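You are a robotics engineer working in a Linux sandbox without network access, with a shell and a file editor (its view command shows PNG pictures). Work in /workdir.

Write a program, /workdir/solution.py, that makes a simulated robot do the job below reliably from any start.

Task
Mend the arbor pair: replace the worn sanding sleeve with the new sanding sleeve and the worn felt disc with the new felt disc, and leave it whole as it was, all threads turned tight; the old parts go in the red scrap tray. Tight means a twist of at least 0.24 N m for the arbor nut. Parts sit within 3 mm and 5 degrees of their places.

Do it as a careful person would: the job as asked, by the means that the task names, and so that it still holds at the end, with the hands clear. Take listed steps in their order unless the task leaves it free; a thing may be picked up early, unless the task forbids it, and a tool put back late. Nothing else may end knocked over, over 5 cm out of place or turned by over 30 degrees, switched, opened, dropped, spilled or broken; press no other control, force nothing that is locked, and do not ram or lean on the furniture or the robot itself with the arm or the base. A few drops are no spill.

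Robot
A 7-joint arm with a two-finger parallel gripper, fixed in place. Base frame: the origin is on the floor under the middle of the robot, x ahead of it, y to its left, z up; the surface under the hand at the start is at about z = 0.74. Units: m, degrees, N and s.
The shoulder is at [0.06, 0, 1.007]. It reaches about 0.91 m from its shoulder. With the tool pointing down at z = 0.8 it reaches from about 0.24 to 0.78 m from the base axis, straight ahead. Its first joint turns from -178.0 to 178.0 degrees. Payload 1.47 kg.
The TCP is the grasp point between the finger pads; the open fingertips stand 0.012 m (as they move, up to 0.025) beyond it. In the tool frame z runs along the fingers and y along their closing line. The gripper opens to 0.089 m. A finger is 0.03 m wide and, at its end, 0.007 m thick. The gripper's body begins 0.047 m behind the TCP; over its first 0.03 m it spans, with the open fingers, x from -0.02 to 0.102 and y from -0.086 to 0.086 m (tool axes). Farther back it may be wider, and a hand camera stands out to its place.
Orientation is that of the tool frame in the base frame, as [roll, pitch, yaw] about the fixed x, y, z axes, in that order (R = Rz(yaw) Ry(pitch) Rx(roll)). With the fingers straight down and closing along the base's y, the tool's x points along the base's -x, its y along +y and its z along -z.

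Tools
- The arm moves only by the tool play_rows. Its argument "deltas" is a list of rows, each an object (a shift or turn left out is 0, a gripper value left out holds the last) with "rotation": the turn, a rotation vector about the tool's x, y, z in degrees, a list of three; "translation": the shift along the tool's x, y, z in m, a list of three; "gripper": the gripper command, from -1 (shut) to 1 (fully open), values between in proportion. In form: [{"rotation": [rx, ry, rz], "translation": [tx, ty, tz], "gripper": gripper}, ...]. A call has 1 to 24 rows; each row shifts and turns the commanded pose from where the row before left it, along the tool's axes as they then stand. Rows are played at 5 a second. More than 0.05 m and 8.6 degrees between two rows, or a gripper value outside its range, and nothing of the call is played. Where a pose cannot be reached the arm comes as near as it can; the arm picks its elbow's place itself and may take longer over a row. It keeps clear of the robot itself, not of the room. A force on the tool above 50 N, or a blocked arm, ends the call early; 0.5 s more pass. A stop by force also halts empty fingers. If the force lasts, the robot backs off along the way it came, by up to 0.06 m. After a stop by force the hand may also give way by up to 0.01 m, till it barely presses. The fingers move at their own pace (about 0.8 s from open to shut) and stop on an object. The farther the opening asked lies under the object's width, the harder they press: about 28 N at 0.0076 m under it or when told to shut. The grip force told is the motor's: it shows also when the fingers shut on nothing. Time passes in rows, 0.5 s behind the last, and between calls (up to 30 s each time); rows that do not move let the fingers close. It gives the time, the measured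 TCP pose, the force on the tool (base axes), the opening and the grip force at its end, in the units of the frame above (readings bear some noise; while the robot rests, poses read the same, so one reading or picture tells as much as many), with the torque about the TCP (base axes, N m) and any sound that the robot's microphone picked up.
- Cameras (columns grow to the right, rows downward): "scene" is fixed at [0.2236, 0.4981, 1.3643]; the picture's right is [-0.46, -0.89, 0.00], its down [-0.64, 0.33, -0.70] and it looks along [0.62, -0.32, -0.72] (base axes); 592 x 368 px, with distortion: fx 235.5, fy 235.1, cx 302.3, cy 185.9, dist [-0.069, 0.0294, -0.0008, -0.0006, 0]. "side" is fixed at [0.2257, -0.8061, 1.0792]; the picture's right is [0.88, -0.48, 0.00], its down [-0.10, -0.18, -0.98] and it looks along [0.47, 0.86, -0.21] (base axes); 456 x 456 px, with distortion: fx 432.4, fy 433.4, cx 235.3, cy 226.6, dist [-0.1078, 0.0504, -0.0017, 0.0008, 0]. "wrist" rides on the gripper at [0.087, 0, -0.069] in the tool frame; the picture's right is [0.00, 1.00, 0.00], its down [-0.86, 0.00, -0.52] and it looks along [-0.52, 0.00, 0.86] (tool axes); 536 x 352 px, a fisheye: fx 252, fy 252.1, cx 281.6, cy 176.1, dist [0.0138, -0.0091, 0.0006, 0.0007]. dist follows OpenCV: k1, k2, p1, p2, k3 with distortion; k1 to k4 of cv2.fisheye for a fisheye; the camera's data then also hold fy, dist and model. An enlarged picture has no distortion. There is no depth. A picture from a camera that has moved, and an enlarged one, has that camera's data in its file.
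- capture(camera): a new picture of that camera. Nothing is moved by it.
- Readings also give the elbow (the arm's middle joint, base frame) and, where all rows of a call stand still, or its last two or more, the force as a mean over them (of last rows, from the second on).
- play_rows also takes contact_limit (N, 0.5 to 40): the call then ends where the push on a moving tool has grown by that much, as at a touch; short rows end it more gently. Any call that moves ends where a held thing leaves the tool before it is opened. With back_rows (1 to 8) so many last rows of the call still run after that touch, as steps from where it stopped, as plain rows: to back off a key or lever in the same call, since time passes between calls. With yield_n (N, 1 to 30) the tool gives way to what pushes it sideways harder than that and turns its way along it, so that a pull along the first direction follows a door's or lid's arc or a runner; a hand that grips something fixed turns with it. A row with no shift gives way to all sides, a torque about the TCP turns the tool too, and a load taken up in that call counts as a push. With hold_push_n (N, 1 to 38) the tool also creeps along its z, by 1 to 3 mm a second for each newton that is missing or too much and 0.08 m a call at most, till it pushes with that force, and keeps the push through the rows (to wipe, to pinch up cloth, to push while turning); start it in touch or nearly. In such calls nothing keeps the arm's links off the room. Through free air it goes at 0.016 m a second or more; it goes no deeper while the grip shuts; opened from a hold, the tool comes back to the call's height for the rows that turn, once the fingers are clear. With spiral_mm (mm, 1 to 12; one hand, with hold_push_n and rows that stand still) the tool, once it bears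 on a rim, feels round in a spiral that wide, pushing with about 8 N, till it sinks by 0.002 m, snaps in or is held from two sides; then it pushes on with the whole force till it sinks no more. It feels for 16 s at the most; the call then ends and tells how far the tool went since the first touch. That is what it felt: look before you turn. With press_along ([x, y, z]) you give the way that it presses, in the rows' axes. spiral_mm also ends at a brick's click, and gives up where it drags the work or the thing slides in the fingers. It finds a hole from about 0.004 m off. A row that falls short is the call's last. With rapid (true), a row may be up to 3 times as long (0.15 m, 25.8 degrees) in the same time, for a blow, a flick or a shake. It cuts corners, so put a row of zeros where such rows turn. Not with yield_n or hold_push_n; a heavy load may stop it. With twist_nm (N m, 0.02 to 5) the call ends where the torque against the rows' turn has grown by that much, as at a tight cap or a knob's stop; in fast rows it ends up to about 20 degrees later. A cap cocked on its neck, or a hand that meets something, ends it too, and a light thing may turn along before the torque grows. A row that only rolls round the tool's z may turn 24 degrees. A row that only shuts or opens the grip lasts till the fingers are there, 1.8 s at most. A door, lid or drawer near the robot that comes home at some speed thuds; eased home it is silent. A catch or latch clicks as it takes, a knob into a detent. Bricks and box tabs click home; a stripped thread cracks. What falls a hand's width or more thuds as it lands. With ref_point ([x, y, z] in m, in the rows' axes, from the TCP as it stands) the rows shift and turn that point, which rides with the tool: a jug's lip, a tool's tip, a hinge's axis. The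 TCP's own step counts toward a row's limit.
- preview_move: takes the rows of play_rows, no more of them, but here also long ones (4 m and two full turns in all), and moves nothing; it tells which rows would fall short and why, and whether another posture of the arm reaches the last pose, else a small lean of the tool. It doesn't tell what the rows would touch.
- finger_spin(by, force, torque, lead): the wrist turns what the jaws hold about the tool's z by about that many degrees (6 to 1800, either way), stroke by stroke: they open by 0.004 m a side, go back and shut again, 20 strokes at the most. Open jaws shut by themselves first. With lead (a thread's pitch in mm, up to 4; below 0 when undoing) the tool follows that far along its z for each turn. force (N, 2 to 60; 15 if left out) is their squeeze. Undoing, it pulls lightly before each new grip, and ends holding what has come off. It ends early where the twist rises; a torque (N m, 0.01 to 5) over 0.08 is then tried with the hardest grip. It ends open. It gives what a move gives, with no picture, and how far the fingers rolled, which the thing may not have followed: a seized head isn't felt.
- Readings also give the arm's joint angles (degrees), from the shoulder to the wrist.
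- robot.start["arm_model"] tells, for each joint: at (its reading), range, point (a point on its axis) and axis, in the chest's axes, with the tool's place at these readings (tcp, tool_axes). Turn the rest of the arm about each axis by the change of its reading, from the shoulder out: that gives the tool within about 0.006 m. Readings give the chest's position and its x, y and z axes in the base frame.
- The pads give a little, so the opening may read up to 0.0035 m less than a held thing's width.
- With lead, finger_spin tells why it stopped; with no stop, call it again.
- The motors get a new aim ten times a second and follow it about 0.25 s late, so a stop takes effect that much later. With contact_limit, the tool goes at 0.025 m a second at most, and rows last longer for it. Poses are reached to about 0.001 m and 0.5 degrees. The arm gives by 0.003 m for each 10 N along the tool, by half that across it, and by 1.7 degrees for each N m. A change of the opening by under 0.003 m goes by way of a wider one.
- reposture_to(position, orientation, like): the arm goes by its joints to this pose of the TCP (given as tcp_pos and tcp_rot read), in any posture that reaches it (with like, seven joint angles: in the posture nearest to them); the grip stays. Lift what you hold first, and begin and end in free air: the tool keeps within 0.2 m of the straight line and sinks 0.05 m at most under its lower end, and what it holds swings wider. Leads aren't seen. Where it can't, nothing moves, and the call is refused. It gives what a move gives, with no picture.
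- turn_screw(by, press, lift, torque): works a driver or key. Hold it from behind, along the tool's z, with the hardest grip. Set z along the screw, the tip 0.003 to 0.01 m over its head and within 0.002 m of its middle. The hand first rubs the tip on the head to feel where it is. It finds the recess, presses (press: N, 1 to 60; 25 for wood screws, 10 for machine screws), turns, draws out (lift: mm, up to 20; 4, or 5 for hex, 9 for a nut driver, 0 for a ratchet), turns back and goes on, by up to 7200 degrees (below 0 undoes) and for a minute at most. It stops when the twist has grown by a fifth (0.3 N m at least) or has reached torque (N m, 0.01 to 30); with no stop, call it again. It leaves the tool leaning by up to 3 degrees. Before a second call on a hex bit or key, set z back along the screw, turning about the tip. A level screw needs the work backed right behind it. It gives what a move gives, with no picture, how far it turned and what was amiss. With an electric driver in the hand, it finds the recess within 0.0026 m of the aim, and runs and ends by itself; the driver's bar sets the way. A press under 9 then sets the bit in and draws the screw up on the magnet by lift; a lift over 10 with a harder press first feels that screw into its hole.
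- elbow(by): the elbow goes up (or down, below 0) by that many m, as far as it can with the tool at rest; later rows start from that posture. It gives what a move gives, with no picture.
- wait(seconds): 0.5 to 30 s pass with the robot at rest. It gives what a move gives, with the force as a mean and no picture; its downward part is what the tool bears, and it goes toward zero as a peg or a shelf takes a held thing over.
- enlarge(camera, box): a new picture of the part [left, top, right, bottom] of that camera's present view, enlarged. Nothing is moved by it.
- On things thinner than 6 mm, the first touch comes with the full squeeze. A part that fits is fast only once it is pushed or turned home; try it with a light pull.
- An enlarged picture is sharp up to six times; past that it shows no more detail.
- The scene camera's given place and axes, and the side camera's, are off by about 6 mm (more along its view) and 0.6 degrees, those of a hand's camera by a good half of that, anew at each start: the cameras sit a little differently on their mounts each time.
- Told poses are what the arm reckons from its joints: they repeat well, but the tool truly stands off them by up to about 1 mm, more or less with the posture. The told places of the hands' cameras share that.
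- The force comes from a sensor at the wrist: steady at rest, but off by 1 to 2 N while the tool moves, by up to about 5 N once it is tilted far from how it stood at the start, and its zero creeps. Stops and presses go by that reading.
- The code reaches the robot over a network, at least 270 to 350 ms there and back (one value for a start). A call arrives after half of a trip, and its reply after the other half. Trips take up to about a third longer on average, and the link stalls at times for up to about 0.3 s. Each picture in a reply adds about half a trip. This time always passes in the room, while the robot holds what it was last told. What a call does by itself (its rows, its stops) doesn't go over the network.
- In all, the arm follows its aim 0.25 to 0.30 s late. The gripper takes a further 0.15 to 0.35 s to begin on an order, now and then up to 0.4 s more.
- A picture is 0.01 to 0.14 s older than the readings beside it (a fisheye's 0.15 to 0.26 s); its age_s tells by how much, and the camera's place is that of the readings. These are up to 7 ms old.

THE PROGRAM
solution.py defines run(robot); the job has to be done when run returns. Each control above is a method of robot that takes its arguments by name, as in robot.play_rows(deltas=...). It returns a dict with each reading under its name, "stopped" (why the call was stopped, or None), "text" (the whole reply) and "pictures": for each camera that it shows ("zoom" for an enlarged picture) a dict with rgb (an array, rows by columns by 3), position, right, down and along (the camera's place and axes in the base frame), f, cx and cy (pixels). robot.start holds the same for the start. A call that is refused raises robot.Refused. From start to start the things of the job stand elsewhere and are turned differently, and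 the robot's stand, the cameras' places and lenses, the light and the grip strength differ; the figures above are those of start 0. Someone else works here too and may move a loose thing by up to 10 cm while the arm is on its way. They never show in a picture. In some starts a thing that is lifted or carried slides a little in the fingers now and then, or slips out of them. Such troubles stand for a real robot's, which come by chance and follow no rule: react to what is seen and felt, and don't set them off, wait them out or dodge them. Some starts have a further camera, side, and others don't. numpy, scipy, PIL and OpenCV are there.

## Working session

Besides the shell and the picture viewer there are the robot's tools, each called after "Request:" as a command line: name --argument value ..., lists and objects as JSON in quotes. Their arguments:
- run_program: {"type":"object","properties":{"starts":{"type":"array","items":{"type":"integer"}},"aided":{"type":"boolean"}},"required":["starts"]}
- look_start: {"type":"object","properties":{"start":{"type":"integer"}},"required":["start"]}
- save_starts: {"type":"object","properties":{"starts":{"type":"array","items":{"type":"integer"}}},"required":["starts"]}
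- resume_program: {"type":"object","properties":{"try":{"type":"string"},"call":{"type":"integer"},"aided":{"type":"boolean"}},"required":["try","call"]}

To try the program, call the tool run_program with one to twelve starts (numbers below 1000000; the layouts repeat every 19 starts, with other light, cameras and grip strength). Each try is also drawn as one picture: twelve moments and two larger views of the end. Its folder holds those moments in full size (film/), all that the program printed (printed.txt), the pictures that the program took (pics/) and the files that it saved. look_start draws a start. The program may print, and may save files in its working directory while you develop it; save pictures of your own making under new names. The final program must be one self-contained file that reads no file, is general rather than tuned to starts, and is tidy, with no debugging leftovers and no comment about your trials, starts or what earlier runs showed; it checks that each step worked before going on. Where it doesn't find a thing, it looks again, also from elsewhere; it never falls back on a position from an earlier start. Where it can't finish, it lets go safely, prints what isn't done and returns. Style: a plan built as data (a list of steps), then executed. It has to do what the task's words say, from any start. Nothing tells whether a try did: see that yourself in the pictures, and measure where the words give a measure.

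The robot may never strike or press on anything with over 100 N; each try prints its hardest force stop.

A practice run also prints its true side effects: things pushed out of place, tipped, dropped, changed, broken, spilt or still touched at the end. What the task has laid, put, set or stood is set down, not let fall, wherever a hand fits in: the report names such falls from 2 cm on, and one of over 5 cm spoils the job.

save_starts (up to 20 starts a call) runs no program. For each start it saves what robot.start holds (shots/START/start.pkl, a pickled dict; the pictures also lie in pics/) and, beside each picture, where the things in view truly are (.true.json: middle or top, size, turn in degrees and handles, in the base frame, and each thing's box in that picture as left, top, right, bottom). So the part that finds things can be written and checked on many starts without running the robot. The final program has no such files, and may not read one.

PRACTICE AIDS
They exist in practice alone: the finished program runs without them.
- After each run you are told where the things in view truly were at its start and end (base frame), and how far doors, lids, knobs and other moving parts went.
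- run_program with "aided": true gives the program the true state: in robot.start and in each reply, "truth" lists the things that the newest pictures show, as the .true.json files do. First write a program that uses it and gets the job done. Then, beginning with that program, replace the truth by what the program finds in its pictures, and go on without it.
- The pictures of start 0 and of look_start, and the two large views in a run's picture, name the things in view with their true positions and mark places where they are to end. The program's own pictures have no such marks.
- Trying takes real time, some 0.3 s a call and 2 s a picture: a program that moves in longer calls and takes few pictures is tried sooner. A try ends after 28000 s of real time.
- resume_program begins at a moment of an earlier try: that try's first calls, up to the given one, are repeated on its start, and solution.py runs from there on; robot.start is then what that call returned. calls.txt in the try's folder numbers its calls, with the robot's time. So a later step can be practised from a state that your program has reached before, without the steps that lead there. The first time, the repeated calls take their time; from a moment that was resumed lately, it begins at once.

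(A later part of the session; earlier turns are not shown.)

```bash
cd /workdir; ls; ls runs | tail -20; wc -l dev/src/*.py dev/hook.py; cat dev/src/a_head.py
```

```text
dev
pics
runs
shots
solution.py
start0
008_start13
008_start16
008_start28
008_start29
008_start8
008_start9
009_start5
010_start5
010_start6
011_start1
011_start3
011_start5
012_start0
012_start15
012_start17
012_start2
012_start3
012_start4
012_start5
012_start7
  144 dev/src/a_head.py
  223 dev/src/b_vision.py
  139 dev/src/c_survey.py
  159 dev/src/d_bench.py
  135 dev/src/e_arm.py
  591 dev/src/f_job.py
   82 dev/hook.py
 1473 total
"""Mend the arbor pair: swap the worn sanding sleeve and the worn felt disc for the new ones.

The hand camera surveys the bench and measures both arbors.  A plan (a list of steps) then strips
each arbor down to its worn part, lays that in the scrap tray and rebuilds the stack.  Every part
is looked at before it is gripped, in the hand, and after it is put down.
Units are metres, degrees and newtons, in the robot's base frame unless said otherwise.
"""
from collections import namedtuple

import cv2
import numpy as np
from scipy.spatial.transform import Rotation

# ---------------------------------------------------------------------------------- the job

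# hold: how far over the part's underside the fingertips grip it.
Shape = namedtuple("Shape", "radius height bore bevel hold")
NUT = Shape(0.017, 0.015, 0.0052, 0.0003, 0.003)
SPACER = Shape(0.015, 0.012, 0.0058, 0.0007, 0.0015)
FLANGE = Shape(0.025, 0.008, 0.0058, 0.0007, 0.0015)
SLEEVE = Shape(0.025, 0.038, 0.0222, 0.0007, 0.020)
DISC = Shape(0.029, 0.016, 0.0058, 0.0010, 0.006)

# Each stack from the bottom up, as (name, shape, colour); the lowest part is the worn one.
STACKS = {
    "sand": [("worn sanding sleeve", SLEEVE, "dull"), ("flange", FLANGE, "pale"),
             ("brass spacer", SPACER, "yellow"), ("arbor nut", NUT, "black")],
    "buff": [("worn felt disc", DISC, "black"), ("brass spacer", SPACER, "yellow"),
             ("waxed felt disc", DISC, "yellow"), ("flange", FLANGE, "pale"),
             ("arbor nut", NUT, "black")],
}
SPARES = {"sand": ("new sanding sleeve", SLEEVE, "red"), "buff": ("new felt disc", DISC, "pale")}

STACK_FOOT = 0.028          # underside of each stack, over the table
SHAFT_PROUD = 0.0016        # the shaft's tip stands this far out of a tight nut
ARBOR_SPACING = 0.14
THREAD_PITCH = 0.0015
TWIST_NEEDED = 0.24
PLATE_SIZE = (0.215, 0.068, 0.02)
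TRAY_SIZE = (0.17, 0.12, 0.04)
TRAY_WALL = 0.003
TRAY_FLOOR = 0.004
LEAFLET_SIZE = (0.42, 0.193, 0.265)

# ---------------------------------------------------------------------------------- the robot

TABLE_GUESS = 0.74
SHOULDER = np.array([0.06, 0.0, 1.007])
MAX_OPENING = 0.0887
CAMERA_AT = np.array([0.087, 0.0, -0.069])
UP = np.array([0.0, 0.0, 1.0])
# The hand's turn is the way its camera looks, counted from the direction away from the shoulder.
TURN_RANGE = (20, 300)
STROKE = (50, 290)          # the turns between which the hand works a nut
GOOD_FIT = 0.55             # the least score at which a part counts as seen in a close picture


class Lost(Exception):
    """Handling a part went amiss; it has to be looked at and taken anew."""


class Slipped(Lost):
    """The held part has left the fingers."""


class GiveUp(Exception):
    """The job cannot be carried on."""


class Part:
    """A ring-shaped part, with its pose as last seen and its seat on its arbor."""

    def __init__(self, name, shape, colour, seat):
        self.name, self.shape, self.colour, self.seat = name, shape, colour, seat
        self.centre, self.axis = None, UP


class Arbor:
    """A shaft with its parts; seats and tip are heights over the table."""

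    def __init__(self, name):
        self.xy, self.parts, seat = None, {}, STACK_FOOT
        for part_name, shape, colour in STACKS[name]:
            self.parts[part_name] = self.nut = Part(part_name, shape, colour, seat)
            seat += shape.height
        self.worn = self.parts[STACKS[name][0][0]]
        self.spare = self.parts[SPARES[name][0]] = Part(*SPARES[name], STACK_FOOT)
        self.tip = seat + SHAFT_PROUD


def unit(v):
    return v / np.maximum(np.linalg.norm(v, axis=-1, keepdims=True), 1e-12)


def heading(degrees):
    return np.array([np.cos(np.radians(degrees)), np.sin(np.radians(degrees))])


def bearing(v):
    return float(np.degrees(np.arctan2(v[1], v[0])))


def azimuth(point):
    return bearing(np.asarray(point)[:2] - SHOULDER[:2])


def apart(a, b):
    """Horizontal distance."""
    return float(np.hypot(a[0] - b[0], a[1] - b[1]))


def at_height(xy, z):
    return np.array([xy[0], xy[1], z], float)


def slant(axes):
    """Angle between an axis and z."""
    return np.degrees(np.arccos(np.minimum(np.abs(axes[..., 2]), 1)))


def combinations(*values):
    """One row for each combination of the values."""
    return np.stack(np.meshgrid(*values, indexing="ij"), -1).reshape(-1, len(values)).astype(float)


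def grid(reach, step):
    """Level offsets (n, 3) that fill a disc."""
    ticks = np.arange(-round(reach / step), round(reach / step) + 1) * step
    offsets = combinations(ticks, ticks, [0])
    return offsets[np.linalg.norm(offsets, axis=1) <= reach + 1e-9]


def half_extent(shape, axes):
    """How far a part with such an axis reaches below its centre."""
    cos = np.minimum(np.abs(axes[..., 2]), 1)
    return shape.height / 2 * cos + shape.radius * np.sqrt(1 - cos ** 2)


def tip_length(opening):
    """How far the fingertips stand beyond the TCP at this opening."""
    return float(np.interp(opening, [0, 0.029, 0.036, 0.05, 0.058, 0.0666, MAX_OPENING],
                           [0.0245, 0.0251, 0.0246, 0.0231, 0.0216, 0.0195, 0.0123]))
```

```bash
cd /workdir; cat dev/src/f_job.py
```

```text
# ---------------------------------------------------------------------------------- the work

def is_tight(twists):
    """Whether the twist is ample, or else enough and no longer growing (the fingers skid)."""
    return max(twists) > 1.6 * TWIST_NEEDED or max(twists[:-5], default=0) == max(twists) > 1.25 * TWIST_NEEDED


class Job:
    """The actions of the plan, and the handling that they share."""

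    def __init__(self, robot):
        self.arm, self.bench = Arm(robot), Bench()
        self.overview = self.bare_table = None

    def travel(self, goal):
        arm = self.arm
        for _ in range(2):
            path = self.bench.route(arm.pose, goal, arm.hull(), arm.held)
            if not arm.glide(path, 0.045 if arm.held is None else 0.03):
                return
        raise GiveUp("the arm was stopped on its way")

    def over_arbor(self, arbor, z):
        """The pose for work on an arbor: the camera's side of the hand is along the plate."""
        yaw = unwound(self.bench.plate.yaw, arbor.xy)
        return np.array([*arbor.xy, z, np.clip(yaw, *(azimuth(arbor.xy) + np.array(STROKE))), 0])

    # ------------------------------------------------------------------------------ looking

    def sweep(self, radius=0.48, turn=90, azimuths=(-80, -55, -30, -5, 20)):
        """Wide pictures from an arc high over the bench."""
        arm, views = self.arm, []
        arm.grip(MAX_OPENING)
        for angle in sorted(azimuths, reverse=azimuth(arm.tcp) > np.mean(azimuths)):
            xy = SHOULDER[:2] + radius * heading(angle)
            self.travel(np.array([*xy, self.bench.table + 0.41, angle + turn, 0]))
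            views.append(arm.look())
        return views

    def look_over(self, xy, turn, height, behind):
        """A wide picture of the ground round a point, with the camera that far behind it."""
        yaw = azimuth(xy) + turn
        over = xy[:2] + (CAMERA_AT[0] - behind) * heading(yaw)
        pose = within_reach(np.array([*over, self.bench.table + height, yaw, 0]))
        while self.bench.clearance(pose[None], self.arm.hull(), self.arm.held)[0] < 0.025:
            pose = within_reach(raised(pose, 0.02))
        pose[3] = azimuth(pose) + np.clip(yaw - azimuth(pose), *TURN_RANGE)
        self.travel(pose)
        return self.arm.look()

    def open_ground(self, survey, part):
        """The cells of a survey where a loose part might lie."""
        bench = self.bench
        allowed = survey.within(SHOULDER, 0.92) & ~survey.within(SHOULDER, 0.24)
        if bench.leaflet is not None:
            offset = survey.xy - bench.leaflet.xy
            depth, aside = offset @ heading(bench.leaflet.yaw), np.abs(offset @ heading(bench.leaflet.yaw + 90))
            allowed &= (depth < 0) | (aside > LEAFLET_SIZE[0] / 2 + 0.25 * depth)
        for arbor in bench.arbors.values():
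            allowed &= ~survey.within(arbor.xy, 0.03)
        for other in bench.others(part):
            allowed &= ~survey.within(other.centre, 0.012)
        if part.colour == "red":
            allowed &= box_distance(survey.xy, bench.tray, TRAY_SIZE) > 0.015
        return allowed

    def inspect(self, part):
        """Look closely where a part should be; update its pose, and say whether it is there."""
        bench, shape = self.bench, part.shape
        view = self.arm.zoom(part.centre, shape.radius + 0.032)
        arbor = bench.arbor_under(part.centre)
        if arbor is None:
            fit = fit_loose(view, part, part.centre, bench.floor_at(part.centre), 0.016)
        else:
            fit = self.fit_on_arbor(view, part, arbor)
        if fit.score > GOOD_FIT:
            part.centre, part.axis = fit.centre, fit.axis
        return fit.score > GOOD_FIT

    def fit_on_arbor(self, view, part, arbor):
        """A part that sits in its seat, or is caught higher up on the arbor."""
        seat = self.bench.seat_of(part, arbor)
        seated = fit_upright(view, part, seat, 0.002, rise=0.0007)
        if seated.score > 0.66:
            return seated
        heights = np.arange(self.bench.table + STACK_FOOT, self.bench.table + arbor.tip + 0.02, 0.003)
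        centres = np.vstack([at_height(arbor.xy, z) + grid(0.004, 0.002) for z in heights])
        caught = fit_part(view, part, centres, UP, 0.002, (0.003, 0.003, 0.003), (4, 4))
        if caught.score < 0.66:
            centres = np.vstack([at_height(arbor.xy, z) + grid(0.012, 0.006) for z in heights[::2]])
            caught = max(caught, fit_tumbled(view, part, centres), key=lambda fit: fit.score)
        return caught if caught.score > seated.score + 0.06 else seated

    def search(self, part, near):
        """Look for a part that is not where it was: on an arbor, nearby, then all over the bench."""
        bench = self.bench
        for arbor in bench.arbors.values():
            if apart(arbor.xy, near) < 0.04:
                self.arm.grip(MAX_OPENING)
                self.travel(self.over_arbor(arbor, bench.table + arbor.tip + 0.045))
                part.centre = at_height(arbor.xy, bench.table + arbor.tip - 0.025)
                if self.inspect(part):
                    return
        views, wrong = [], []
        for turn, height, reach in ((90, 0.26, 0.17), (210, 0.3, 0.22), (None, 0, 1.0), (290, 0.34, 1.0)):
            self.arm.grip(MAX_OPENING)
            views += self.sweep() if turn is None else [self.look_over(near, turn, height, 0.45 * height)]
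            survey = Survey(views, bench.table)
            for _ in range(2):
                allowed = self.open_ground(survey, part) & survey.within(near, reach)
                for centre in wrong:
                    allowed &= ~survey.within(centre, 0.02)
                fit = survey.find(part, allowed, bench.floor_at)
                if fit is None:
                    break
                part.centre, part.axis = fit.centre, fit.axis
                self.hover(part)
                if self.inspect(part):
                    return
                wrong.append(fit.centre)
        part.centre = None
        raise GiveUp(f"the {part.name} is not to be found")

    def look_in_hand(self):
        """Measure how the held part sits in the fingers, since it may have slid."""
        arm = self.arm
        part = Part(arm.held.name, arm.held.shape, None, None)  # any colour: it lies in the hand's shade
        centre, axis = arm.tcp + arm.tool @ arm.held_centre, arm.tool @ arm.held_axis
        view = arm.zoom(centre, part.shape.radius + 0.024)
        pinch = np.clip(1 - arm.opening / (2 * part.shape.radius), 0, 0.08) * (part.shape is SLEEVE)
        squash = arm.tool @ np.diag([1 + pinch, 1 - pinch, 1]) @ arm.tool.T
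        line = centre + np.arange(-0.006, 0.0061, 0.0007)[:, None] * arm.tool[:, 0]
        fit = fit_part(view, part, line, axis, 0.001, (0.002, 0.001, 0.0002), (0, 1), arm.tool, squash)
        shifts = grid(0.015, 0.0015)[:, [0, 2, 1]] @ arm.tool.T
        leans = Rotation.from_rotvec(np.radians(np.arange(-36, 37, 6))[:, None] * arm.tool[:, 1]).apply(axis)
        slid = fit_part(view, part, np.repeat(centre + shifts, len(leans), 0), np.tile(leans, (len(shifts), 1)),
                        0.0015, (0.003, 0.001, 0.003), (1, 4), arm.tool, squash)
        if slid.score > fit.score + 0.04:
            fit = slid
        if fit.score > GOOD_FIT:
            arm.held_centre = (fit.centre - arm.tcp) @ arm.tool * [1, 0, 1]
            arm.held_axis = unit(fit.axis @ arm.tool * [1, 0, 1])
        return fit.score > GOOD_FIT

    def locate_tray(self):
        """Look at the tray until two looks agree on its place, since it is loose too."""
        bench = self.bench
        for turn, height in ((90, 0.16), (90, 0.19), (150, 0.26), (40, 0.33), (90, 0.3)):
            view = self.look_over(bench.tray.xy, turn, height, 0.35 * height)
            spot = fit_tray(view, Survey([view], bench.table).tray(bench.tray.xy, 0.2), bench.table)
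            if spot.score < 0.4:
                continue
            shift = spot.xy - bench.tray.xy
            for other in bench.others(self.arm.held):
                if box_distance(other.centre, bench.tray, TRAY_SIZE) < 0:
                    other.centre[:2] += shift
            bench.tray = spot
            if np.hypot(*shift) < 0.015:
                return
        raise GiveUp("the scrap tray is not to be found")

    # ------------------------------------------------------------------------------ gripping

    def grasp_pose(self, part):
        """Where the hand is to shut on a part: across its axis, with room round the hand."""
        bench, shape = self.bench, part.shape
        arbor, upright = bench.arbor_under(part.centre), slant(part.axis) < 8
        if arbor is not None and upright:
            z = part.centre[2] - shape.height / 2 + shape.hold + tip_length(2 * shape.radius)
            return np.array([*part.centre[:2], *self.over_arbor(arbor, z)[2:]])
        yaws = azimuth(part.centre) + np.arange(TURN_RANGE[0], TURN_RANGE[1] + 1, 10)
        if not upright:
            yaws = [unwound(bearing(part.axis) + half, part.centre) for half in (0, 180)]
        poses = combinations([0], [0], [0], yaws, np.arange(-36, 37, 3))
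        tools = tool_frames(poses)
        off_middle = 0.008 * np.clip(poses[:, 4] / 20, -1, 1)
        dip = (0.015 - np.abs(off_middle)) * np.abs(np.sin(np.radians(poses[:, 4])))
        depth = shape.height / 2 - shape.hold if upright else 0.007
        poses[:, :2] = part.centre[:2]
        poses[:, 2] = part.centre[2] - np.minimum(depth, half_extent(shape, part.axis) - 0.0015 - dip)
        poses[:, :3] -= tip_length(2 * shape.radius) * tools[..., 2] + off_middle[:, None] * tools[..., 0]
        askew = slant(np.einsum("i,nij->nj", part.axis, tools))
        return bench.choose(poses, askew + 5 * (askew > 2), hand_points(2 * shape.radius + 0.016), part)

    def hover(self, part):
        """Go over a part, ready to grip it and with the camera on it."""
        pose, opening = self.grasp_pose(part), 2 * part.shape.radius + 0.016
        if abs(self.arm.opening - opening) > 0.003:
            self.arm.grip(opening)
        arbor = self.bench.arbor_under(part.centre)
        top = max(part.centre[2] + half_extent(part.shape, part.axis), self.bench.table + 0.018)
        z = top + 0.055 if arbor is None else max(top + 0.055, self.bench.table + arbor.tip + 0.035)
        self.travel(within_reach(raised(pose, z - pose[2])))

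    def locate(self, part):
        """Hover over a part until two looks agree on its pose, since it may be moved meanwhile."""
        for _ in range(8):
            before = part.centre.copy()
            self.hover(part)
            if not self.inspect(part):
                self.search(part, before)
            elif np.linalg.norm(part.centre - before) < 0.004:
                return
        raise GiveUp(f"the {part.name} does not lie still")

    def reach_round(self, part, pose):
        """Bring the open fingers down round a part."""
        arm = self.arm
        above = raised(pose, part.centre[2] + half_extent(part.shape, part.axis) + 0.034 - pose[2])
        arm.glide([raised(above, max(arm.tcp[2] - above[2] - 0.01, 0)), above], 0.02)
        arm.settle(above)
        if arm.feel_down(pose, 0.004, 6) and arm.tcp[2] > pose[2] + 0.003:
            arm.glide(raised(above, 0.015), 0.02)
            raise Lost(f"the hand met something on its way down to the {part.name}")
        arm.settle(pose)

    def shut_on(self, part):
        arm = self.arm
        arm.grip(0)
        if not -0.0055 < arm.opening - 2 * part.shape.radius < 0.003:
            arm.grip(2 * part.shape.radius + 0.016)
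            arm.glide(raised(arm.pose, 0.05), 0.015)
            raise Lost(f"the fingers did not close round the {part.name}")
        arm.held_centre = (part.centre - arm.tcp) @ arm.tool * [1, 0, 1]
        arm.held, arm.held_axis = part, unit(part.axis @ arm.tool * [1, 0, 1])

    def lift(self):
        """Raise the held part off the table, or off its shaft."""
        arm, part = self.arm, self.arm.held
        arbor = self.bench.arbor_under(part.centre)
        foot = part.centre[2] - half_extent(part.shape, part.axis)
        goal = raised(arm.pose, 0.03 if arbor is None else max(self.bench.table + arbor.tip + 0.016 - foot, 0.01))
        for limit in (10, 20):
            if not arm.glide(goal, 0.005, contact_limit=limit):
                return
        raise GiveUp(f"the {part.name} is stuck")

    def take(self, part):
        """Get a part into the hand, from wherever it is."""
        self.locate(part)
        arbor = self.bench.arbor_under(part.centre)
        if arbor is not None and part is arbor.nut and slant(part.axis) < 8:
            self.unscrew(arbor)
        else:
            self.reach_round(part, self.grasp_pose(part))
            self.shut_on(part)
        self.lift()

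    # ------------------------------------------------------------------------------ putting down

    def set_down(self, spots, costs):
        """Stand the held part on the best of some spots, as upright as the hand allows."""
        arm, bench, part = self.arm, self.bench, self.arm.held
        choice = combinations(range(len(spots)), range(TURN_RANGE[0] + 10, TURN_RANGE[1], 20), range(-44, 37, 4))
        index = choice[:, 0].astype(int)
        bearings = np.array([azimuth(spot) for spot in spots])
        poses = np.c_[spots[index], bearings[index] + choice[:, 1], choice[:, 2]]
        tools = tool_frames(poses)
        axes = tools @ arm.held_axis
        poses[:, :3] += half_extent(part.shape, axes)[:, None] * UP - tools @ arm.held_centre
        pose = bench.choose(poses, costs[index] + slant(axes), arm.hull(2 * part.shape.radius + 0.014), part)
        self.travel(raised(pose, 0.032))
        arm.settle(raised(pose, 0.032))
        touched = arm.feel_down(raised(pose, 0.008), 0.004) or arm.feel_down(raised(pose, -0.012))
        if not touched or arm.tcp[2] > pose[2] + 0.018:
            arm.glide(raised(pose, 0.05), 0.01)
            return False
        arm.let_go()
        part.centre[2], part.axis = bench.floor_at(part.centre) + part.shape.height / 2, UP
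        arm.glide(raised(arm.pose, 0.036), 0.015)
        return True

    def put_on_table(self):
        """Stand the held part on bare table nearby, clear of everything else."""
        bench, part = self.bench, self.arm.held
        spots = self.overview.plane(0)[self.bare_table & self.overview.within(SHOULDER, 0.665)]
        spots = spots[np.linalg.norm(spots[:, :2] - SHOULDER[:2], axis=1) > 0.35][::17]
        room = np.minimum(box_distance(spots, bench.plate, PLATE_SIZE) - 0.02,
                          np.minimum(box_distance(spots, bench.tray, TRAY_SIZE), bench.leaflet_distance(spots) - 0.1))
        for other in bench.others(part):
            room = np.minimum(room, np.linalg.norm(spots[:, :2] - other.centre[:2], axis=1) - other.shape.radius)
        costs = 50 * np.linalg.norm(spots[:, :2] - part.centre[:2], axis=1) + 1000 * np.maximum(0.07 - room, 0)
< truncated lines 283-286 >
...       return
            costs += 100 * (np.linalg.norm(spots[:, :2] - part.centre[:2], axis=1) < 0.08)
        raise GiveUp(f"no place was found for the {part.name}")

    def put_in_tray(self):
        """Stand the held part in the tray; the first one goes to an end, to leave room for the next."""
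        bench, part = self.bench, self.arm.held
        for _ in range(3):
            self.locate_tray()
            self.look_in_hand()
            room = np.array(TRAY_SIZE[:2]) / 2 - TRAY_WALL - part.shape.radius - 0.011
            places = combinations(np.linspace(-1, 1, 7) * room[0], np.linspace(-1, 1, 3) * room[1])
            xy = bench.tray.xy + places @ np.array([heading(bench.tray.yaw), heading(bench.tray.yaw + 90)])
            first = all(box_distance(other.centre, bench.tray, TRAY_SIZE) > 0 for other in bench.others(part))
            costs = 1000 * first * (room[0] - np.abs(places[:, 0])) + 30 * np.abs(places[:, 1])
            if self.set_down(np.c_[xy, np.full(len(xy), bench.table + TRAY_FLOOR)], costs):
                return
        raise GiveUp(f"the {part.name} cannot be set into the tray")

    def slide_on(self, arbor, rest):
        """Slide the held part down an arbor till its underside is rest over the table; true if done."""
        arm, bench, part = self.arm, self.bench, self.arm.held
        entry = part.seat + part.shape.height if part.shape is SLEEVE else arbor.tip

        def pose_at(height):
            axis = arm.held_axis * np.sign(arm.held_axis[2])
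            tilt = np.degrees(np.arcsin(axis[0]))
            pose = self.over_arbor(arbor, bench.table + height + part.shape.height / 2)
            pose[4] = tilt if abs(tilt) > 3 else 0
            pose[:3] -= tool_frames(pose) @ arm.held_centre
            return pose

        for _ in range(2):
            self.travel(pose_at(arbor.tip + 0.018))
            if not self.look_in_hand() or slant(arm.held_axis) > 9:
                return False
            arm.glide(pose_at(arbor.tip + 0.012), 0.01)
            arm.settle(pose_at(arbor.tip + 0.012))
            for height, pace in ((entry + 0.005, 0.005), (entry - 0.004, 0.0015), (rest + 0.005, 0.005),
                                 (rest - 0.005, 0.0015)):
                if pose_at(height)[2] < arm.tcp[2] - 0.001 and arm.feel_down(pose_at(height), pace):
                    break
            for _ in range(3):
                if arm.tcp[2] < pose_at(rest)[2] + 0.0035:
                    return True
                arm.play([{}] * 3, hold_push_n=5, spiral_mm=5)
            arm.glide(raised(arm.pose, pose_at(arbor.tip + 0.016)[2] - arm.tcp[2]), 0.005, contact_limit=20)
        return False

    def put_on_arbor(self, arbor, rest):
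        """Leave the held part on an arbor; if it sits badly in the fingers, stand it on the table."""
        arm, part = self.arm, self.arm.held
        if slant(arm.held_axis) > 9 or not self.slide_on(arbor, rest):
            self.put_on_table()
            raise Lost(f"the {part.name} needs a new grip")
        arm.let_go()
        part.centre, part.axis = at_height(arbor.xy, self.bench.table + rest + part.shape.height / 2), UP

    # ------------------------------------------------------------------------------ the nuts

    def nut_pose(self, arbor, turn):
        z = arbor.nut.centre[2] - NUT.height / 2 + NUT.hold + tip_length(2 * NUT.radius)
        return np.array([*arbor.xy, z, azimuth(arbor.xy) + turn, 0])

    def nut_holds(self):
        """Whether the gripped nut resists a light pull, so is on its thread."""
        arm, pose = self.arm, self.arm.pose
        holds = arm.glide(raised(pose, 0.004), 0.001, contact_limit=3)
        arm.glide(pose, 0.002, contact_limit=12)
        return holds

    def unscrew(self, arbor):
        """Undo the nut, stroke by stroke, until it comes free in the fingers."""
        arm, nut, stroke = self.arm, arbor.nut, STROKE[1] - STROKE[0]
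        free_at = self.bench.table + arbor.tip - 0.0085 + NUT.height / 2
        self.reach_round(nut, self.nut_pose(arbor, STROKE[0]))
        for _ in range(18):
            self.shut_on(nut)
            arm.roll(-stroke, 10, THREAD_PITCH)
            if nut.centre[2] > free_at and not self.nut_holds():
                return
            arm.let_go()
            arm.wind(STROKE[0])
        raise GiveUp("the nut does not come off")

    def run_down(self, arbor):
        """Catch the thread with the nut and turn it down lightly until it seats."""
        arm, nut, stroke = self.arm, arbor.nut, STROKE[1] - STROKE[0]
        arm.settle(self.nut_pose(arbor, arm.turn))
        for _ in range(3):
            arm.wind(STROKE[1])
            arm.settle(self.nut_pose(arbor, STROKE[1]))
            self.shut_on(nut)
            arm.roll(stroke, 10, THREAD_PITCH, hold_push_n=3)
            caught = self.nut_holds()
            arm.let_go()
            if caught:
                break
        else:
            raise Lost("the nut does not catch its thread")
        for _ in range(14):
            arm.wind(STROKE[1])
            arm.grip(2 * NUT.radius - 0.004)
            seated = arm.roll(stroke, 10, THREAD_PITCH, twist_nm=0.1)
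            arm.grip(2 * NUT.radius + 0.012)
            nut.centre[2] = arm.tcp[2] - tip_length(2 * NUT.radius) - NUT.hold + NUT.height / 2
            if seated and nut.centre[2] < self.bench.seat_of(nut, arbor)[2] + 0.003:
                return
        raise Lost("the nut does not run down to its seat")

    # ------------------------------------------------------------------------------ the actions

    def survey(self):
        """Find the arbors, the tray, the leaflet and the new parts."""
        arm, bench = self.arm, self.bench
        angle = azimuth(arm.tcp)
        arm.robot.reposture_to(position=[*(SHOULDER[:2] + 0.42 * heading(angle)).tolist(), bench.table + 0.41],
                               orientation=[180, 0, (angle + 90) % 360 - 180], like=[angle, -10, 0, 110, 0, 80, 90])
        arm.note(arm.robot.wait(seconds=0.5))
        arm.reset_aim()
        views = []
        for route in ({}, {"radius": 0.52, "turn": 60, "azimuths": (-95, -68, -42, -17, 8, 35)}):
            views += self.sweep(**route)
            self.overview = survey = Survey(views, bench.table)
            arm.grey = arm.grey * survey.table_tint()
            for view in views:
                view.grey = arm.grey
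            plate = survey.arbor_pair(*bench.arbors.values())
            tray, leaflet = survey.tray(plate.xy, 0.55), survey.leaflet(plate.xy)
            if plate.score > GOOD_FIT and tray.score > 0.6:
                break
        else:
            raise GiveUp("the arbor pair and the scrap tray are not to be found")
        bench.plate, bench.tray, bench.leaflet = plate, tray, leaflet if leaflet.score > 0.4 else None
        for arbor, side in zip(bench.arbors.values(), (0.5, -0.5)):
            arbor.xy = plate.xy + side * ARBOR_SPACING * heading(plate.yaw)
        self.take_stock()

    def take_stock(self):
        """Enter the parts on the arbors, the new parts and the bare table from the overview."""
        bench, survey = self.bench, self.overview
        for arbor in bench.arbors.values():
            for part in arbor.parts.values():
                part.centre = bench.seat_of(part, arbor)
            allowed = self.open_ground(survey, arbor.spare) & survey.within(bench.plate.xy, 0.65)
            fit = survey.find(arbor.spare, allowed, bench.floor_at)
            arbor.spare.centre, arbor.spare.axis = fit[:2] if fit else (None, UP)
        self.bare_table = cv2.blur(survey.map("table", 0), (21, 21)) > 0.85

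    def measure(self):
        """Find both shafts, the table's height and the camera's mount, from all round and by touch."""
        arm, bench, looks = self.arm, self.bench, []
        sand, buff = bench.arbors.values()
        for arbor, turn, height in ((sand, 90, 0.1), (sand, 50, 0.05), (sand, 140, 0.05), (sand, 230, 0.05),
                                    (buff, 230, 0.05), (buff, 90, 0.05)):
            pose = np.array([*arbor.xy, bench.table + arbor.tip + height, azimuth(arbor.xy) + turn, 0])
            self.travel(within_reach(pose))
            centre = bench.seat_of(arbor.nut, arbor)
            view = arm.zoom(centre, 0.05)
            fit = fit_upright(view, arbor.nut, centre, 0.022, 0.0015, rise=0.008)
            fit = fit_upright(view, arbor.nut, fit.centre, 0.002, rise=0.008)
            if fit.score > GOOD_FIT:
                looks.append((arbor is buff, view, fit.centre))
        if len(looks) < 4 or len({look[0] for look in looks}) < 2:
            raise GiveUp("the arbor nuts are not seen well enough")
        self.adjust(looks)
        arm.grip(0)
        tip = self.over_arbor(buff, bench.table + buff.tip + tip_length(0))
        self.travel(raised(tip, 0.012))
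        if not arm.feel_down(raised(tip, -0.012), 0.001, 2.5):
            raise GiveUp("the shaft's tip is not where it was seen")
        bench.table += arm.tcp[2] - tip[2]
        arm.glide(raised(tip, 0.03), 0.01)
        self.adjust(looks)
        self.overview.table = bench.table
        for view in self.overview.views:
            view.remount(arm.mount)
        bench.plate = Spot((sand.xy + buff.xy) / 2, bearing(sand.xy - buff.xy), bench.plate.score)
        bench.tray = self.overview.tray(bench.tray.xy, 0.05)
        self.take_stock()
        for spare in (sand.spare, buff.spare):
            if spare.centre is None:
                self.search(spare, at_height(bench.plate.xy, bench.table))

    def adjust(self, looks):
        """Least squares for the camera's mount and both arbors, from where the nuts seemed to be."""
        arbors = list(self.bench.arbors.values())
        matrix, target = [np.eye(10)[:6] / np.repeat([0.005, 0.007], 3)[:, None]], [np.zeros(6)]
        for index, view, seen in looks:
            ray = seen - view.eye
            weight = (np.eye(3) - 0.67 * np.outer(unit(ray), unit(ray))) / 0.0002
            places = np.zeros((3, 4))
            places[:2, 2 * index:2 * index + 2] = np.eye(2)
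            matrix.append(weight @ np.hstack([-view.tool, np.cross(ray, view.tool.T).T, places]))
            target.append(weight @ (seen - self.bench.seat_of(arbors[index].nut, arbors[index]) * UP))
        solution = np.linalg.lstsq(np.vstack(matrix), np.concatenate(target), rcond=None)[0]
        self.arm.mount, arbors[0].xy, arbors[1].xy = solution[:6], solution[6:8], solution[8:]

    def bring(self, part, put, arrived):
        """Take a part and put it, again and again if need be, until a look shows it has arrived."""
        for _ in range(7):
            try:
                self.take(part)
                put()
                self.locate(part)
                if arrived():
                    return
            except Lost as trouble:
                print(f"Trying again: {trouble}.")
                self.arm.grip(2 * part.shape.radius + 0.016)
                if isinstance(trouble, Slipped):
                    self.search(part, part.centre.copy())
        raise GiveUp(f"the {part.name} could not be put in its place")

    def is_seated(self, part, arbor):
        offset = np.linalg.norm(part.centre - self.bench.seat_of(part, arbor))
        return offset < 0.003 and slant(part.axis) < 5

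    def lay_aside(self, arbor, part):
        self.bring(part, self.put_on_table, lambda: self.bench.arbor_under(part.centre) is None)

    def scrap(self, arbor, part):
        self.bring(part, self.put_in_tray, lambda: box_distance(part.centre, self.bench.tray, TRAY_SIZE) < -0.015)

    def fit(self, arbor, part):
        self.bring(part, lambda: self.put_on_arbor(arbor, part.seat), lambda: self.is_seated(part, arbor))

    def screw_on(self, arbor, part):
        def put():
            self.put_on_arbor(arbor, arbor.tip - 0.007)
            self.run_down(arbor)
            self.arm.glide(raised(self.arm.pose, 0.035), 0.015)
        self.bring(part, put, lambda: self.is_seated(part, arbor))

    def tighten(self, arbor, part):
        """Turn the nut on in small steps, until it is seen to resist with well over the twist needed."""
        arm, twists = self.arm, [0.0]
        part.centre = self.bench.seat_of(part, arbor)
        self.reach_round(part, self.nut_pose(arbor, 200))
        for _ in range(4):
            zero = arm.reply["torque"][2]
            self.shut_on(part)
            while arm.turn > STROKE[0] and not is_tight(twists):
                arm.roll(5, 2, THREAD_PITCH)
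                twists.append(arm.reply["torque"][2] - zero)
            arm.let_go()
            if is_tight(twists):
                break
            arm.wind(200)
        arm.glide(raised(arm.pose, 0.04), 0.015)
        if max(twists) < TWIST_NEEDED:
            raise GiveUp("the nut does not get tight")
        print(f"The nut is tight, at {max(twists):.2f} N m.")

    def stand_clear(self):
        """Put down whatever is held and take the hand away from the work."""
        arm = self.arm
        if arm.held is not None:
            try:
                if self.bench.arbor_under(arm.held.centre) is None:
                    self.put_on_table()
            except (GiveUp, Lost):
                arm.feel_down(raised(arm.pose, -0.15), 0.004)
        arm.held = None
        arm.grip(max(arm.opening + 0.014, 0.05))
        arm.glide(raised(arm.pose, 0.06), 0.01, contact_limit=10)
        angle = azimuth(arm.tcp)
        self.travel(np.array([*(SHOULDER[:2] + 0.45 * heading(angle)), self.bench.table + 0.3, angle + 90, 0]))


# ---------------------------------------------------------------------------------- the plan

Step = namedtuple("Step", "action arbor part", defaults=(None, None))


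def make_plan():
    plan = [Step("survey"), Step("measure")]
    for arbor, stack in STACKS.items():
        worn, *kept, nut = (name for name, _, _ in stack)
        plan += [Step("lay_aside", arbor, name) for name in (nut, *reversed(kept))]
        plan += [Step("scrap", arbor, worn)]
        plan += [Step("fit", arbor, name) for name in (SPARES[arbor][0], *kept)]
        plan += [Step("screw_on", arbor, nut), Step("tighten", arbor, nut)]
    return plan


def describe(step):
    words = step.action.replace("_", " ")
    return words if step.part is None else f"{words} the {step.part} ({step.arbor} arbor)"


def run(robot):
    job, plan = Job(robot), make_plan()
    try:
        while plan:
            step = plan[0]
            arbor = job.bench.arbors.get(step.arbor)
            getattr(job, step.action)(*(() if arbor is None else (arbor, arbor.parts[step.part])))
            plan.pop(0)
        print("Both arbors are mended and tight, and the old parts are in the scrap tray.")
    except (GiveUp, Lost, robot.Refused) as trouble:
        print(f"Stopping: {trouble}. Not done: {'; '.join(map(describe, plan))}.")
    try:
        job.stand_clear()
    except (GiveUp, Lost, robot.Refused) as trouble:
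        print(f"The hand is not clear of the work: {trouble}.")
```

```bash
cd /workdir; cat dev/src/e_arm.py; cat dev/hook.py
```

```text
# ---------------------------------------------------------------------------------- the arm

class Arm:
    """Moves, grips and takes pictures; raises Slipped as soon as a held part has left the fingers."""

    def __init__(self, robot):
        self.robot, self.mount, self.grey = robot, np.zeros(6), np.ones(3)
        self.lens = robot.start["pictures"]["wrist"]
        self.held = self.held_centre = self.held_axis = None
        self.note(robot.start)
        self.reset_aim()

    def note(self, reply):
        self.reply, self.opening = reply, reply["grip_width"]
        self.tcp = np.array(reply["tcp_pos"], float)
        self.tool = Rotation.from_euler("xyz", reply["tcp_rot"], degrees=True).as_matrix()

    def reset_aim(self):
        """Rows count from the commanded pose, which is not told; the aim is an estimate of it."""
        self.aim, self.aim_tool, self.doubt = self.tcp, self.tool, np.ones(2)

    def correct_aim(self, distance):
        """Draw the aim toward the measured pose, which scatters round it (a scalar Kalman filter)."""
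        self.doubt += [0.06 + self.doubt[1] * (distance / 0.12) ** 2, 0.04]
        self.doubt = gain = self.doubt / (self.doubt + 1)
        self.aim = self.aim + gain[0] * (self.tcp - self.aim)
        miss = Rotation.from_matrix(self.aim_tool.T @ self.tool).as_rotvec()
        self.aim_tool = self.aim_tool @ Rotation.from_rotvec(gain[1] * miss).as_matrix()

    @property
    def pose(self):
        yaw, pitch, _ = Rotation.from_matrix(self.aim_tool * [-1, 1, -1]).as_euler("ZYX", degrees=True)
        return np.array([*self.aim, unwound(yaw, self.aim), -pitch])

    @property
    def turn(self):
        return self.pose[3] - azimuth(self.tcp)

    def hull(self, opening=None):
        """Points on the hand and on what it holds, in the tool frame."""
        points = hand_points(self.opening if opening is None else opening)
        if self.held is None:
            return points
        return np.vstack([points, part_points(self.held.shape, self.held_centre, self.held_axis)])

    def play(self, rows, **options):
        """Play rows; true if the call was stopped early."""
        self.note(self.robot.play_rows(deltas=rows, **options))
        stopped = bool(self.reply["stopped"])
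        for row in rows:
            self.aim = self.aim + self.aim_tool @ row.get("translation", np.zeros(3))
            turn = Rotation.from_rotvec(row.get("rotation", np.zeros(3)), degrees=True)
            self.aim_tool = self.aim_tool @ turn.as_matrix()
        if stopped and not options:
            self.note(self.robot.wait(seconds=1.0))
        if stopped or "hold_push_n" in options:
            self.reset_aim()
        if self.held is not None:
            self.held.centre = self.tcp + self.tool @ self.held_centre
            self.held.axis = self.tool @ self.held_axis
            if self.opening < self.held.shape.radius:
                part, self.held = self.held, None
                raise Slipped(f"the {part.name} slipped out of the fingers")
        return stopped

    def glide(self, path, pace=0.04, **options):
        """Follow poses, at most pace a row, easing in and out; true if stopped early."""
        path = np.vstack([self.pose, path])
        steps = np.diff(path, axis=0)
        lengths = np.maximum(np.linalg.norm(steps[:, :3], axis=1) / pace, np.hypot(*steps[:, 3:].T) / 7.5)
        marks = np.r_[0, np.cumsum(lengths + 1e-6)]
        calls = int(marks[-1] / 21) + 1
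        count = int(marks[-1] / calls) + 3
        speeds = np.minimum(np.minimum(np.arange(count) + 0.5, count - 0.5 - np.arange(count)) / 2, 1)
        for call in range(calls):
            stations = (call + np.cumsum(speeds) / speeds.sum()) * marks[-1] / calls
            poses = np.stack([np.interp(stations, marks, column) for column in path.T], -1)
            start, point, frame, rows = self.aim, self.aim, self.aim_tool, []
            for pose, tool in zip(poses, tool_frames(poses)):
                turn = Rotation.from_matrix(frame.T @ tool).as_rotvec(degrees=True)
                rows.append({"translation": ((pose[:3] - point) @ frame).tolist(), "rotation": turn.tolist()})
                point, frame = pose[:3], tool
            if self.play(rows + [{}], **options):
                return True
            self.correct_aim(np.linalg.norm(self.aim - start))
        return False

    def settle(self, pose):
        """Correct what a move has left over."""
        for _ in range(2):
            if np.any(np.abs(pose - self.pose) > [0.0003, 0.0003, 0.0004, 0.5, 0.3]):
                self.glide(pose, 0.01)

    def feel_down(self, pose, pace=0.0015, limit=3.5):
        """Go down to a pose until something is touched; true if so."""
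        if not self.glide(pose, pace, contact_limit=limit):
            return False
        return self.tcp[2] - pose[2] < 0.002 or self.glide(pose, 0.001, contact_limit=2.5)

    def grip(self, opening):
        """Set the fingers to an opening; zero shuts them with all their force."""
        self.play([{"gripper": float(np.clip(2 * opening / MAX_OPENING - 1, -1, 1))}])

    def let_go(self):
        part, self.held = self.held, None
        self.grip(2 * part.shape.radius + 0.014)

    def roll(self, degrees, rows, lead=0.0, **options):
        """Turn about the tool's z (above zero does a thread up); true if stopped early."""
        row = {"rotation": [0, 0, degrees / rows], "translation": [0, 0, lead * degrees / rows / 360]}
        return self.play([row] * rows, **options)

    def wind(self, turn):
        """Roll the open hand to a turn."""
        degrees = float(self.turn - turn)
        self.roll(degrees, int(abs(degrees) / 23.9) + 1)

    def view_of(self, picture):
        return View(picture, self.tcp, self.tool, self.opening, self.mount, self.grey)

    def look(self):
        return self.view_of(self.robot.capture(camera="wrist")["pictures"]["wrist"])

    def zoom(self, point, radius):
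        """An enlarged picture of what lies within radius of a point."""
        ray = (point - self.tcp) @ self.tool - CAMERA_AT - self.mount[:3]
        x, y, z = np.array([[0, 1, 0], [-0.856, 0, -0.517], [-0.517, 0, 0.856]]) @ ray
        middle = unit(np.array([x, y])) * np.arctan2(np.hypot(x, y), z) * self.lens["f"]
        size = np.array(self.lens["rgb"].shape[1::-1])
        half = int(np.clip(self.lens["f"] * radius / np.linalg.norm(ray), 45, 150))
        middle = np.clip(middle + [self.lens["cx"], self.lens["cy"]], half, size - half).astype(int)
        box = [int(value) for value in (*(middle - half), *(middle + half))]
        return self.view_of(self.robot.enlarge(camera="wrist", box=box)["pictures"]["zoom"])




# ======================= development logging (not part of the final program)
import pickle as _pk, time as _tm, traceback as _tb
np.set_printoptions(suppress=True, precision=1, linewidth=200)
_LOG = open('ev.txt', 'w'); _ST = dict(n=0, truth={}, t=0, job=None, depth=0, pics=[])
def _P(*a): print(f"{_ST['n']:4d} {_ST['t']:6.1f}" + ' ' * _ST['depth'], *a, file=_LOG, flush=True)
class _Robot:
    def __init__(s, r): s.r = r; s.start = r.start; s.Refused = r.Refused
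    def __getattr__(s, name):
        def call(**kw):
            r = getattr(s.r, name)(**kw); _ST['n'] += 1; _ST['t'] = r.get('time', _ST['t'])
            t = r.get('truth')
            if t: _ST['things'] = t['things'] if isinstance(t, dict) else t
            opts = {k: v for k, v in kw.items() if k not in ('deltas', 'camera')}
            if 'tcp_pos' in r:
                g = [d['gripper'] for d in kw.get('deltas', []) if 'gripper' in d]
                arm = _ST['job'].arm if _ST['job'] else None
                _P('.', name[:4], len(kw.get('deltas', [])), opts if name == 'play_rows' and opts else '', f'g{g[0]:.2f}' if g else '', np.array(r['tcp_pos']) * 1000, r['tcp_rot'], 'F', r['wrist_force'], 'Tz', r['torque'][2], 'w', r['grip_width'], r['finger_force'], 'q7', r['joint angles'][6], 'STOP ' + r['text'].split('\n')[0][:0] + str(r['stopped'])[:150] if r['stopped'] else '', ('SND ' + str(r.get('sound'))) if r.get('sound') else '')
            else: _P('.', name, opts)
            return r
        return call
def _true(name, near):
    c = [x for x in _ST.get('things', []) if x['name'] == name and 'centre' in x]
    return min(c, key=lambda x: np.linalg.norm(np.array(x['centre']) - near)) if c else None
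def _wrap(cls, name, after=None):
    f = getattr(cls, name)
    def g(self, *a, **k):
        _P('>', name, *[getattr(x, 'name', '') for x in a]); _ST['depth'] += 1
        try: r = f(self, *a, **k)
        except Exception as e: _P('EXC', name, repr(e)); raise
        finally: _ST['depth'] -= 1
        if after: after(self, r, *a)
        return r
    setattr(cls, name, g)
def _err(part, centre):
    t = _true(part.name, centre)
    return ('err', (centre - t['centre']) * 1000, 'tilt', t['tilt']) if t else ()
def _meta(kind, job, part, **kw):
    v = _ST['view']; t = _true(part.name, part.centre) if part.centre is not None else None
    _ST['pics'].append(dict(n=_ST['vn'], kind=kind, part=part.name, tcp=v.tcp, tool=v.tool, opening=v.opening, mount=job.arm.mount, grey=v.grey, table=job.bench.table, truth=t, fits=_ST['fits'][:], **kw))
    _pk.dump(_ST['pics'], open('meta.pkl', 'wb'))
_vo = Arm.view_of
def _view_of(self, p):
    _ST['view'] = _vo(self, p); _ST['vn'] = _ST.get('vn', -1) + 1; _ST['fits'] = []; return _ST['view']
Arm.view_of = _view_of
_fp = fit_part
def fit_part(*a, **k):
    r = _fp(*a, **k); _ST['fits'].append(tuple(r)); return r
def _sc(): return [round(f[2], 2) for f in _ST['fits']]
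def _a_inspect(job, r, part):
    _P('INSPECT', part.name, r, _sc(), part.centre * 1000, 'slant', round(float(slant(part.axis)), 1), *_err(part, part.centre)); _meta('inspect', job, part, centre=part.centre.copy())
def _a_hand(job, r):
    a = job.arm; c = a.tcp + a.tool @ a.held_centre; t = _true(a.held.name, c)
    _P('INHAND', a.held.name, r, _sc(), 'was', _ST['was'] * 1000, 'fits', *[(f[0] - a.tcp) @ a.tool * 1000 for f in _ST['fits']], 'tilts', [round(float(np.degrees((f[1] @ a.tool)[0] * np.sign((f[1] @ a.tool)[2]))), 1) for f in _ST['fits']], *(('true', (t['centre'] - a.tcp) @ a.tool * 1000, t['tilt']) if t else ())); _meta('hand', job, a.held, was=_ST['was'], was_axis=_ST['was_axis'])
_lh = Job.look_in_hand
def _look_in_hand(self): _ST['was'] = self.arm.held_centre.copy(); _ST['was_axis'] = self.arm.held_axis.copy(); return _lh(self)
Job.look_in_hand = _look_in_hand
def _a_stock(job, r):
    b = job.bench; _P('STOCK table', round(b.table, 4), 'grey', job.arm.grey, 'mount', job.arm.mount[:3] * 1000, np.round(np.degrees(job.arm.mount[3:]) * 10), 'scores', [x and round(x.score, 2) for x in (b.plate, b.tray, b.leaflet)])
    for a in b.arbors.values(): _P('STOCK', a.xy * 1000, a.spare.name, None if a.spare.centre is None else a.spare.centre * 1000, a.spare.axis)
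def _a_tray(job, r):
    t = [x for x in _ST.get('things', []) if x['name'] == 'arbor scrap']
    _P('TRAY', job.bench.tray.xy * 1000, round(job.bench.tray.yaw, 1), round(job.bench.tray.score, 2), *((t[0]['top'], t[0]['yaw']) if t else ()))
_ch = Bench.choose
def _choose(self, poses, costs, hull, part):
    r = _ch(self, poses, costs, hull, part); _P('CHOOSE', r[:3] * 1000, 'turn', round(r[3] - azimuth(r)), 'pitch', r[4], 'room', round(self.clearance(r[None], hull, part)[0] * 1000, 1)); return r
Bench.choose = _choose
for _n, _a in dict(inspect=_a_inspect, look_in_hand=_a_hand, take_stock=_a_stock, locate_tray=_a_tray, search=None, survey=None, measure=None, lay_aside=None, scrap=None, fit=None, screw_on=None, tighten=None, take=None, unscrew=None, run_down=None, slide_on=None, set_down=None, stand_clear=None, reach_round=None, lift=None,
                   nut_holds=lambda j, r: _P('HOLDS', r)).items(): _wrap(Job, _n, _a)
_ca = Arm.correct_aim
def _correct(self, d):
    print(round(d, 3), *np.round((self.tcp - self.aim) * 1000, 2), *np.round(Rotation.from_matrix(self.tool @ self.aim_tool.T).as_rotvec(degrees=True), 2), *np.round(self.doubt, 2), file=_INN, flush=True); _ca(self, d)
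_INN = open('inn.txt', 'w'); Arm.correct_aim = _correct
_ji = Job.__init__
def _init(self, robot): _ji(self, robot); _ST['job'] = self
Job.__init__ = _init
_run = run
def run(robot):
    try: _run(_Robot(robot))
    except Exception: _P(_tb.format_exc()); print(_tb.format_exc()[-600:])
    _P('END cpu', round(_tm.process_time()))
```

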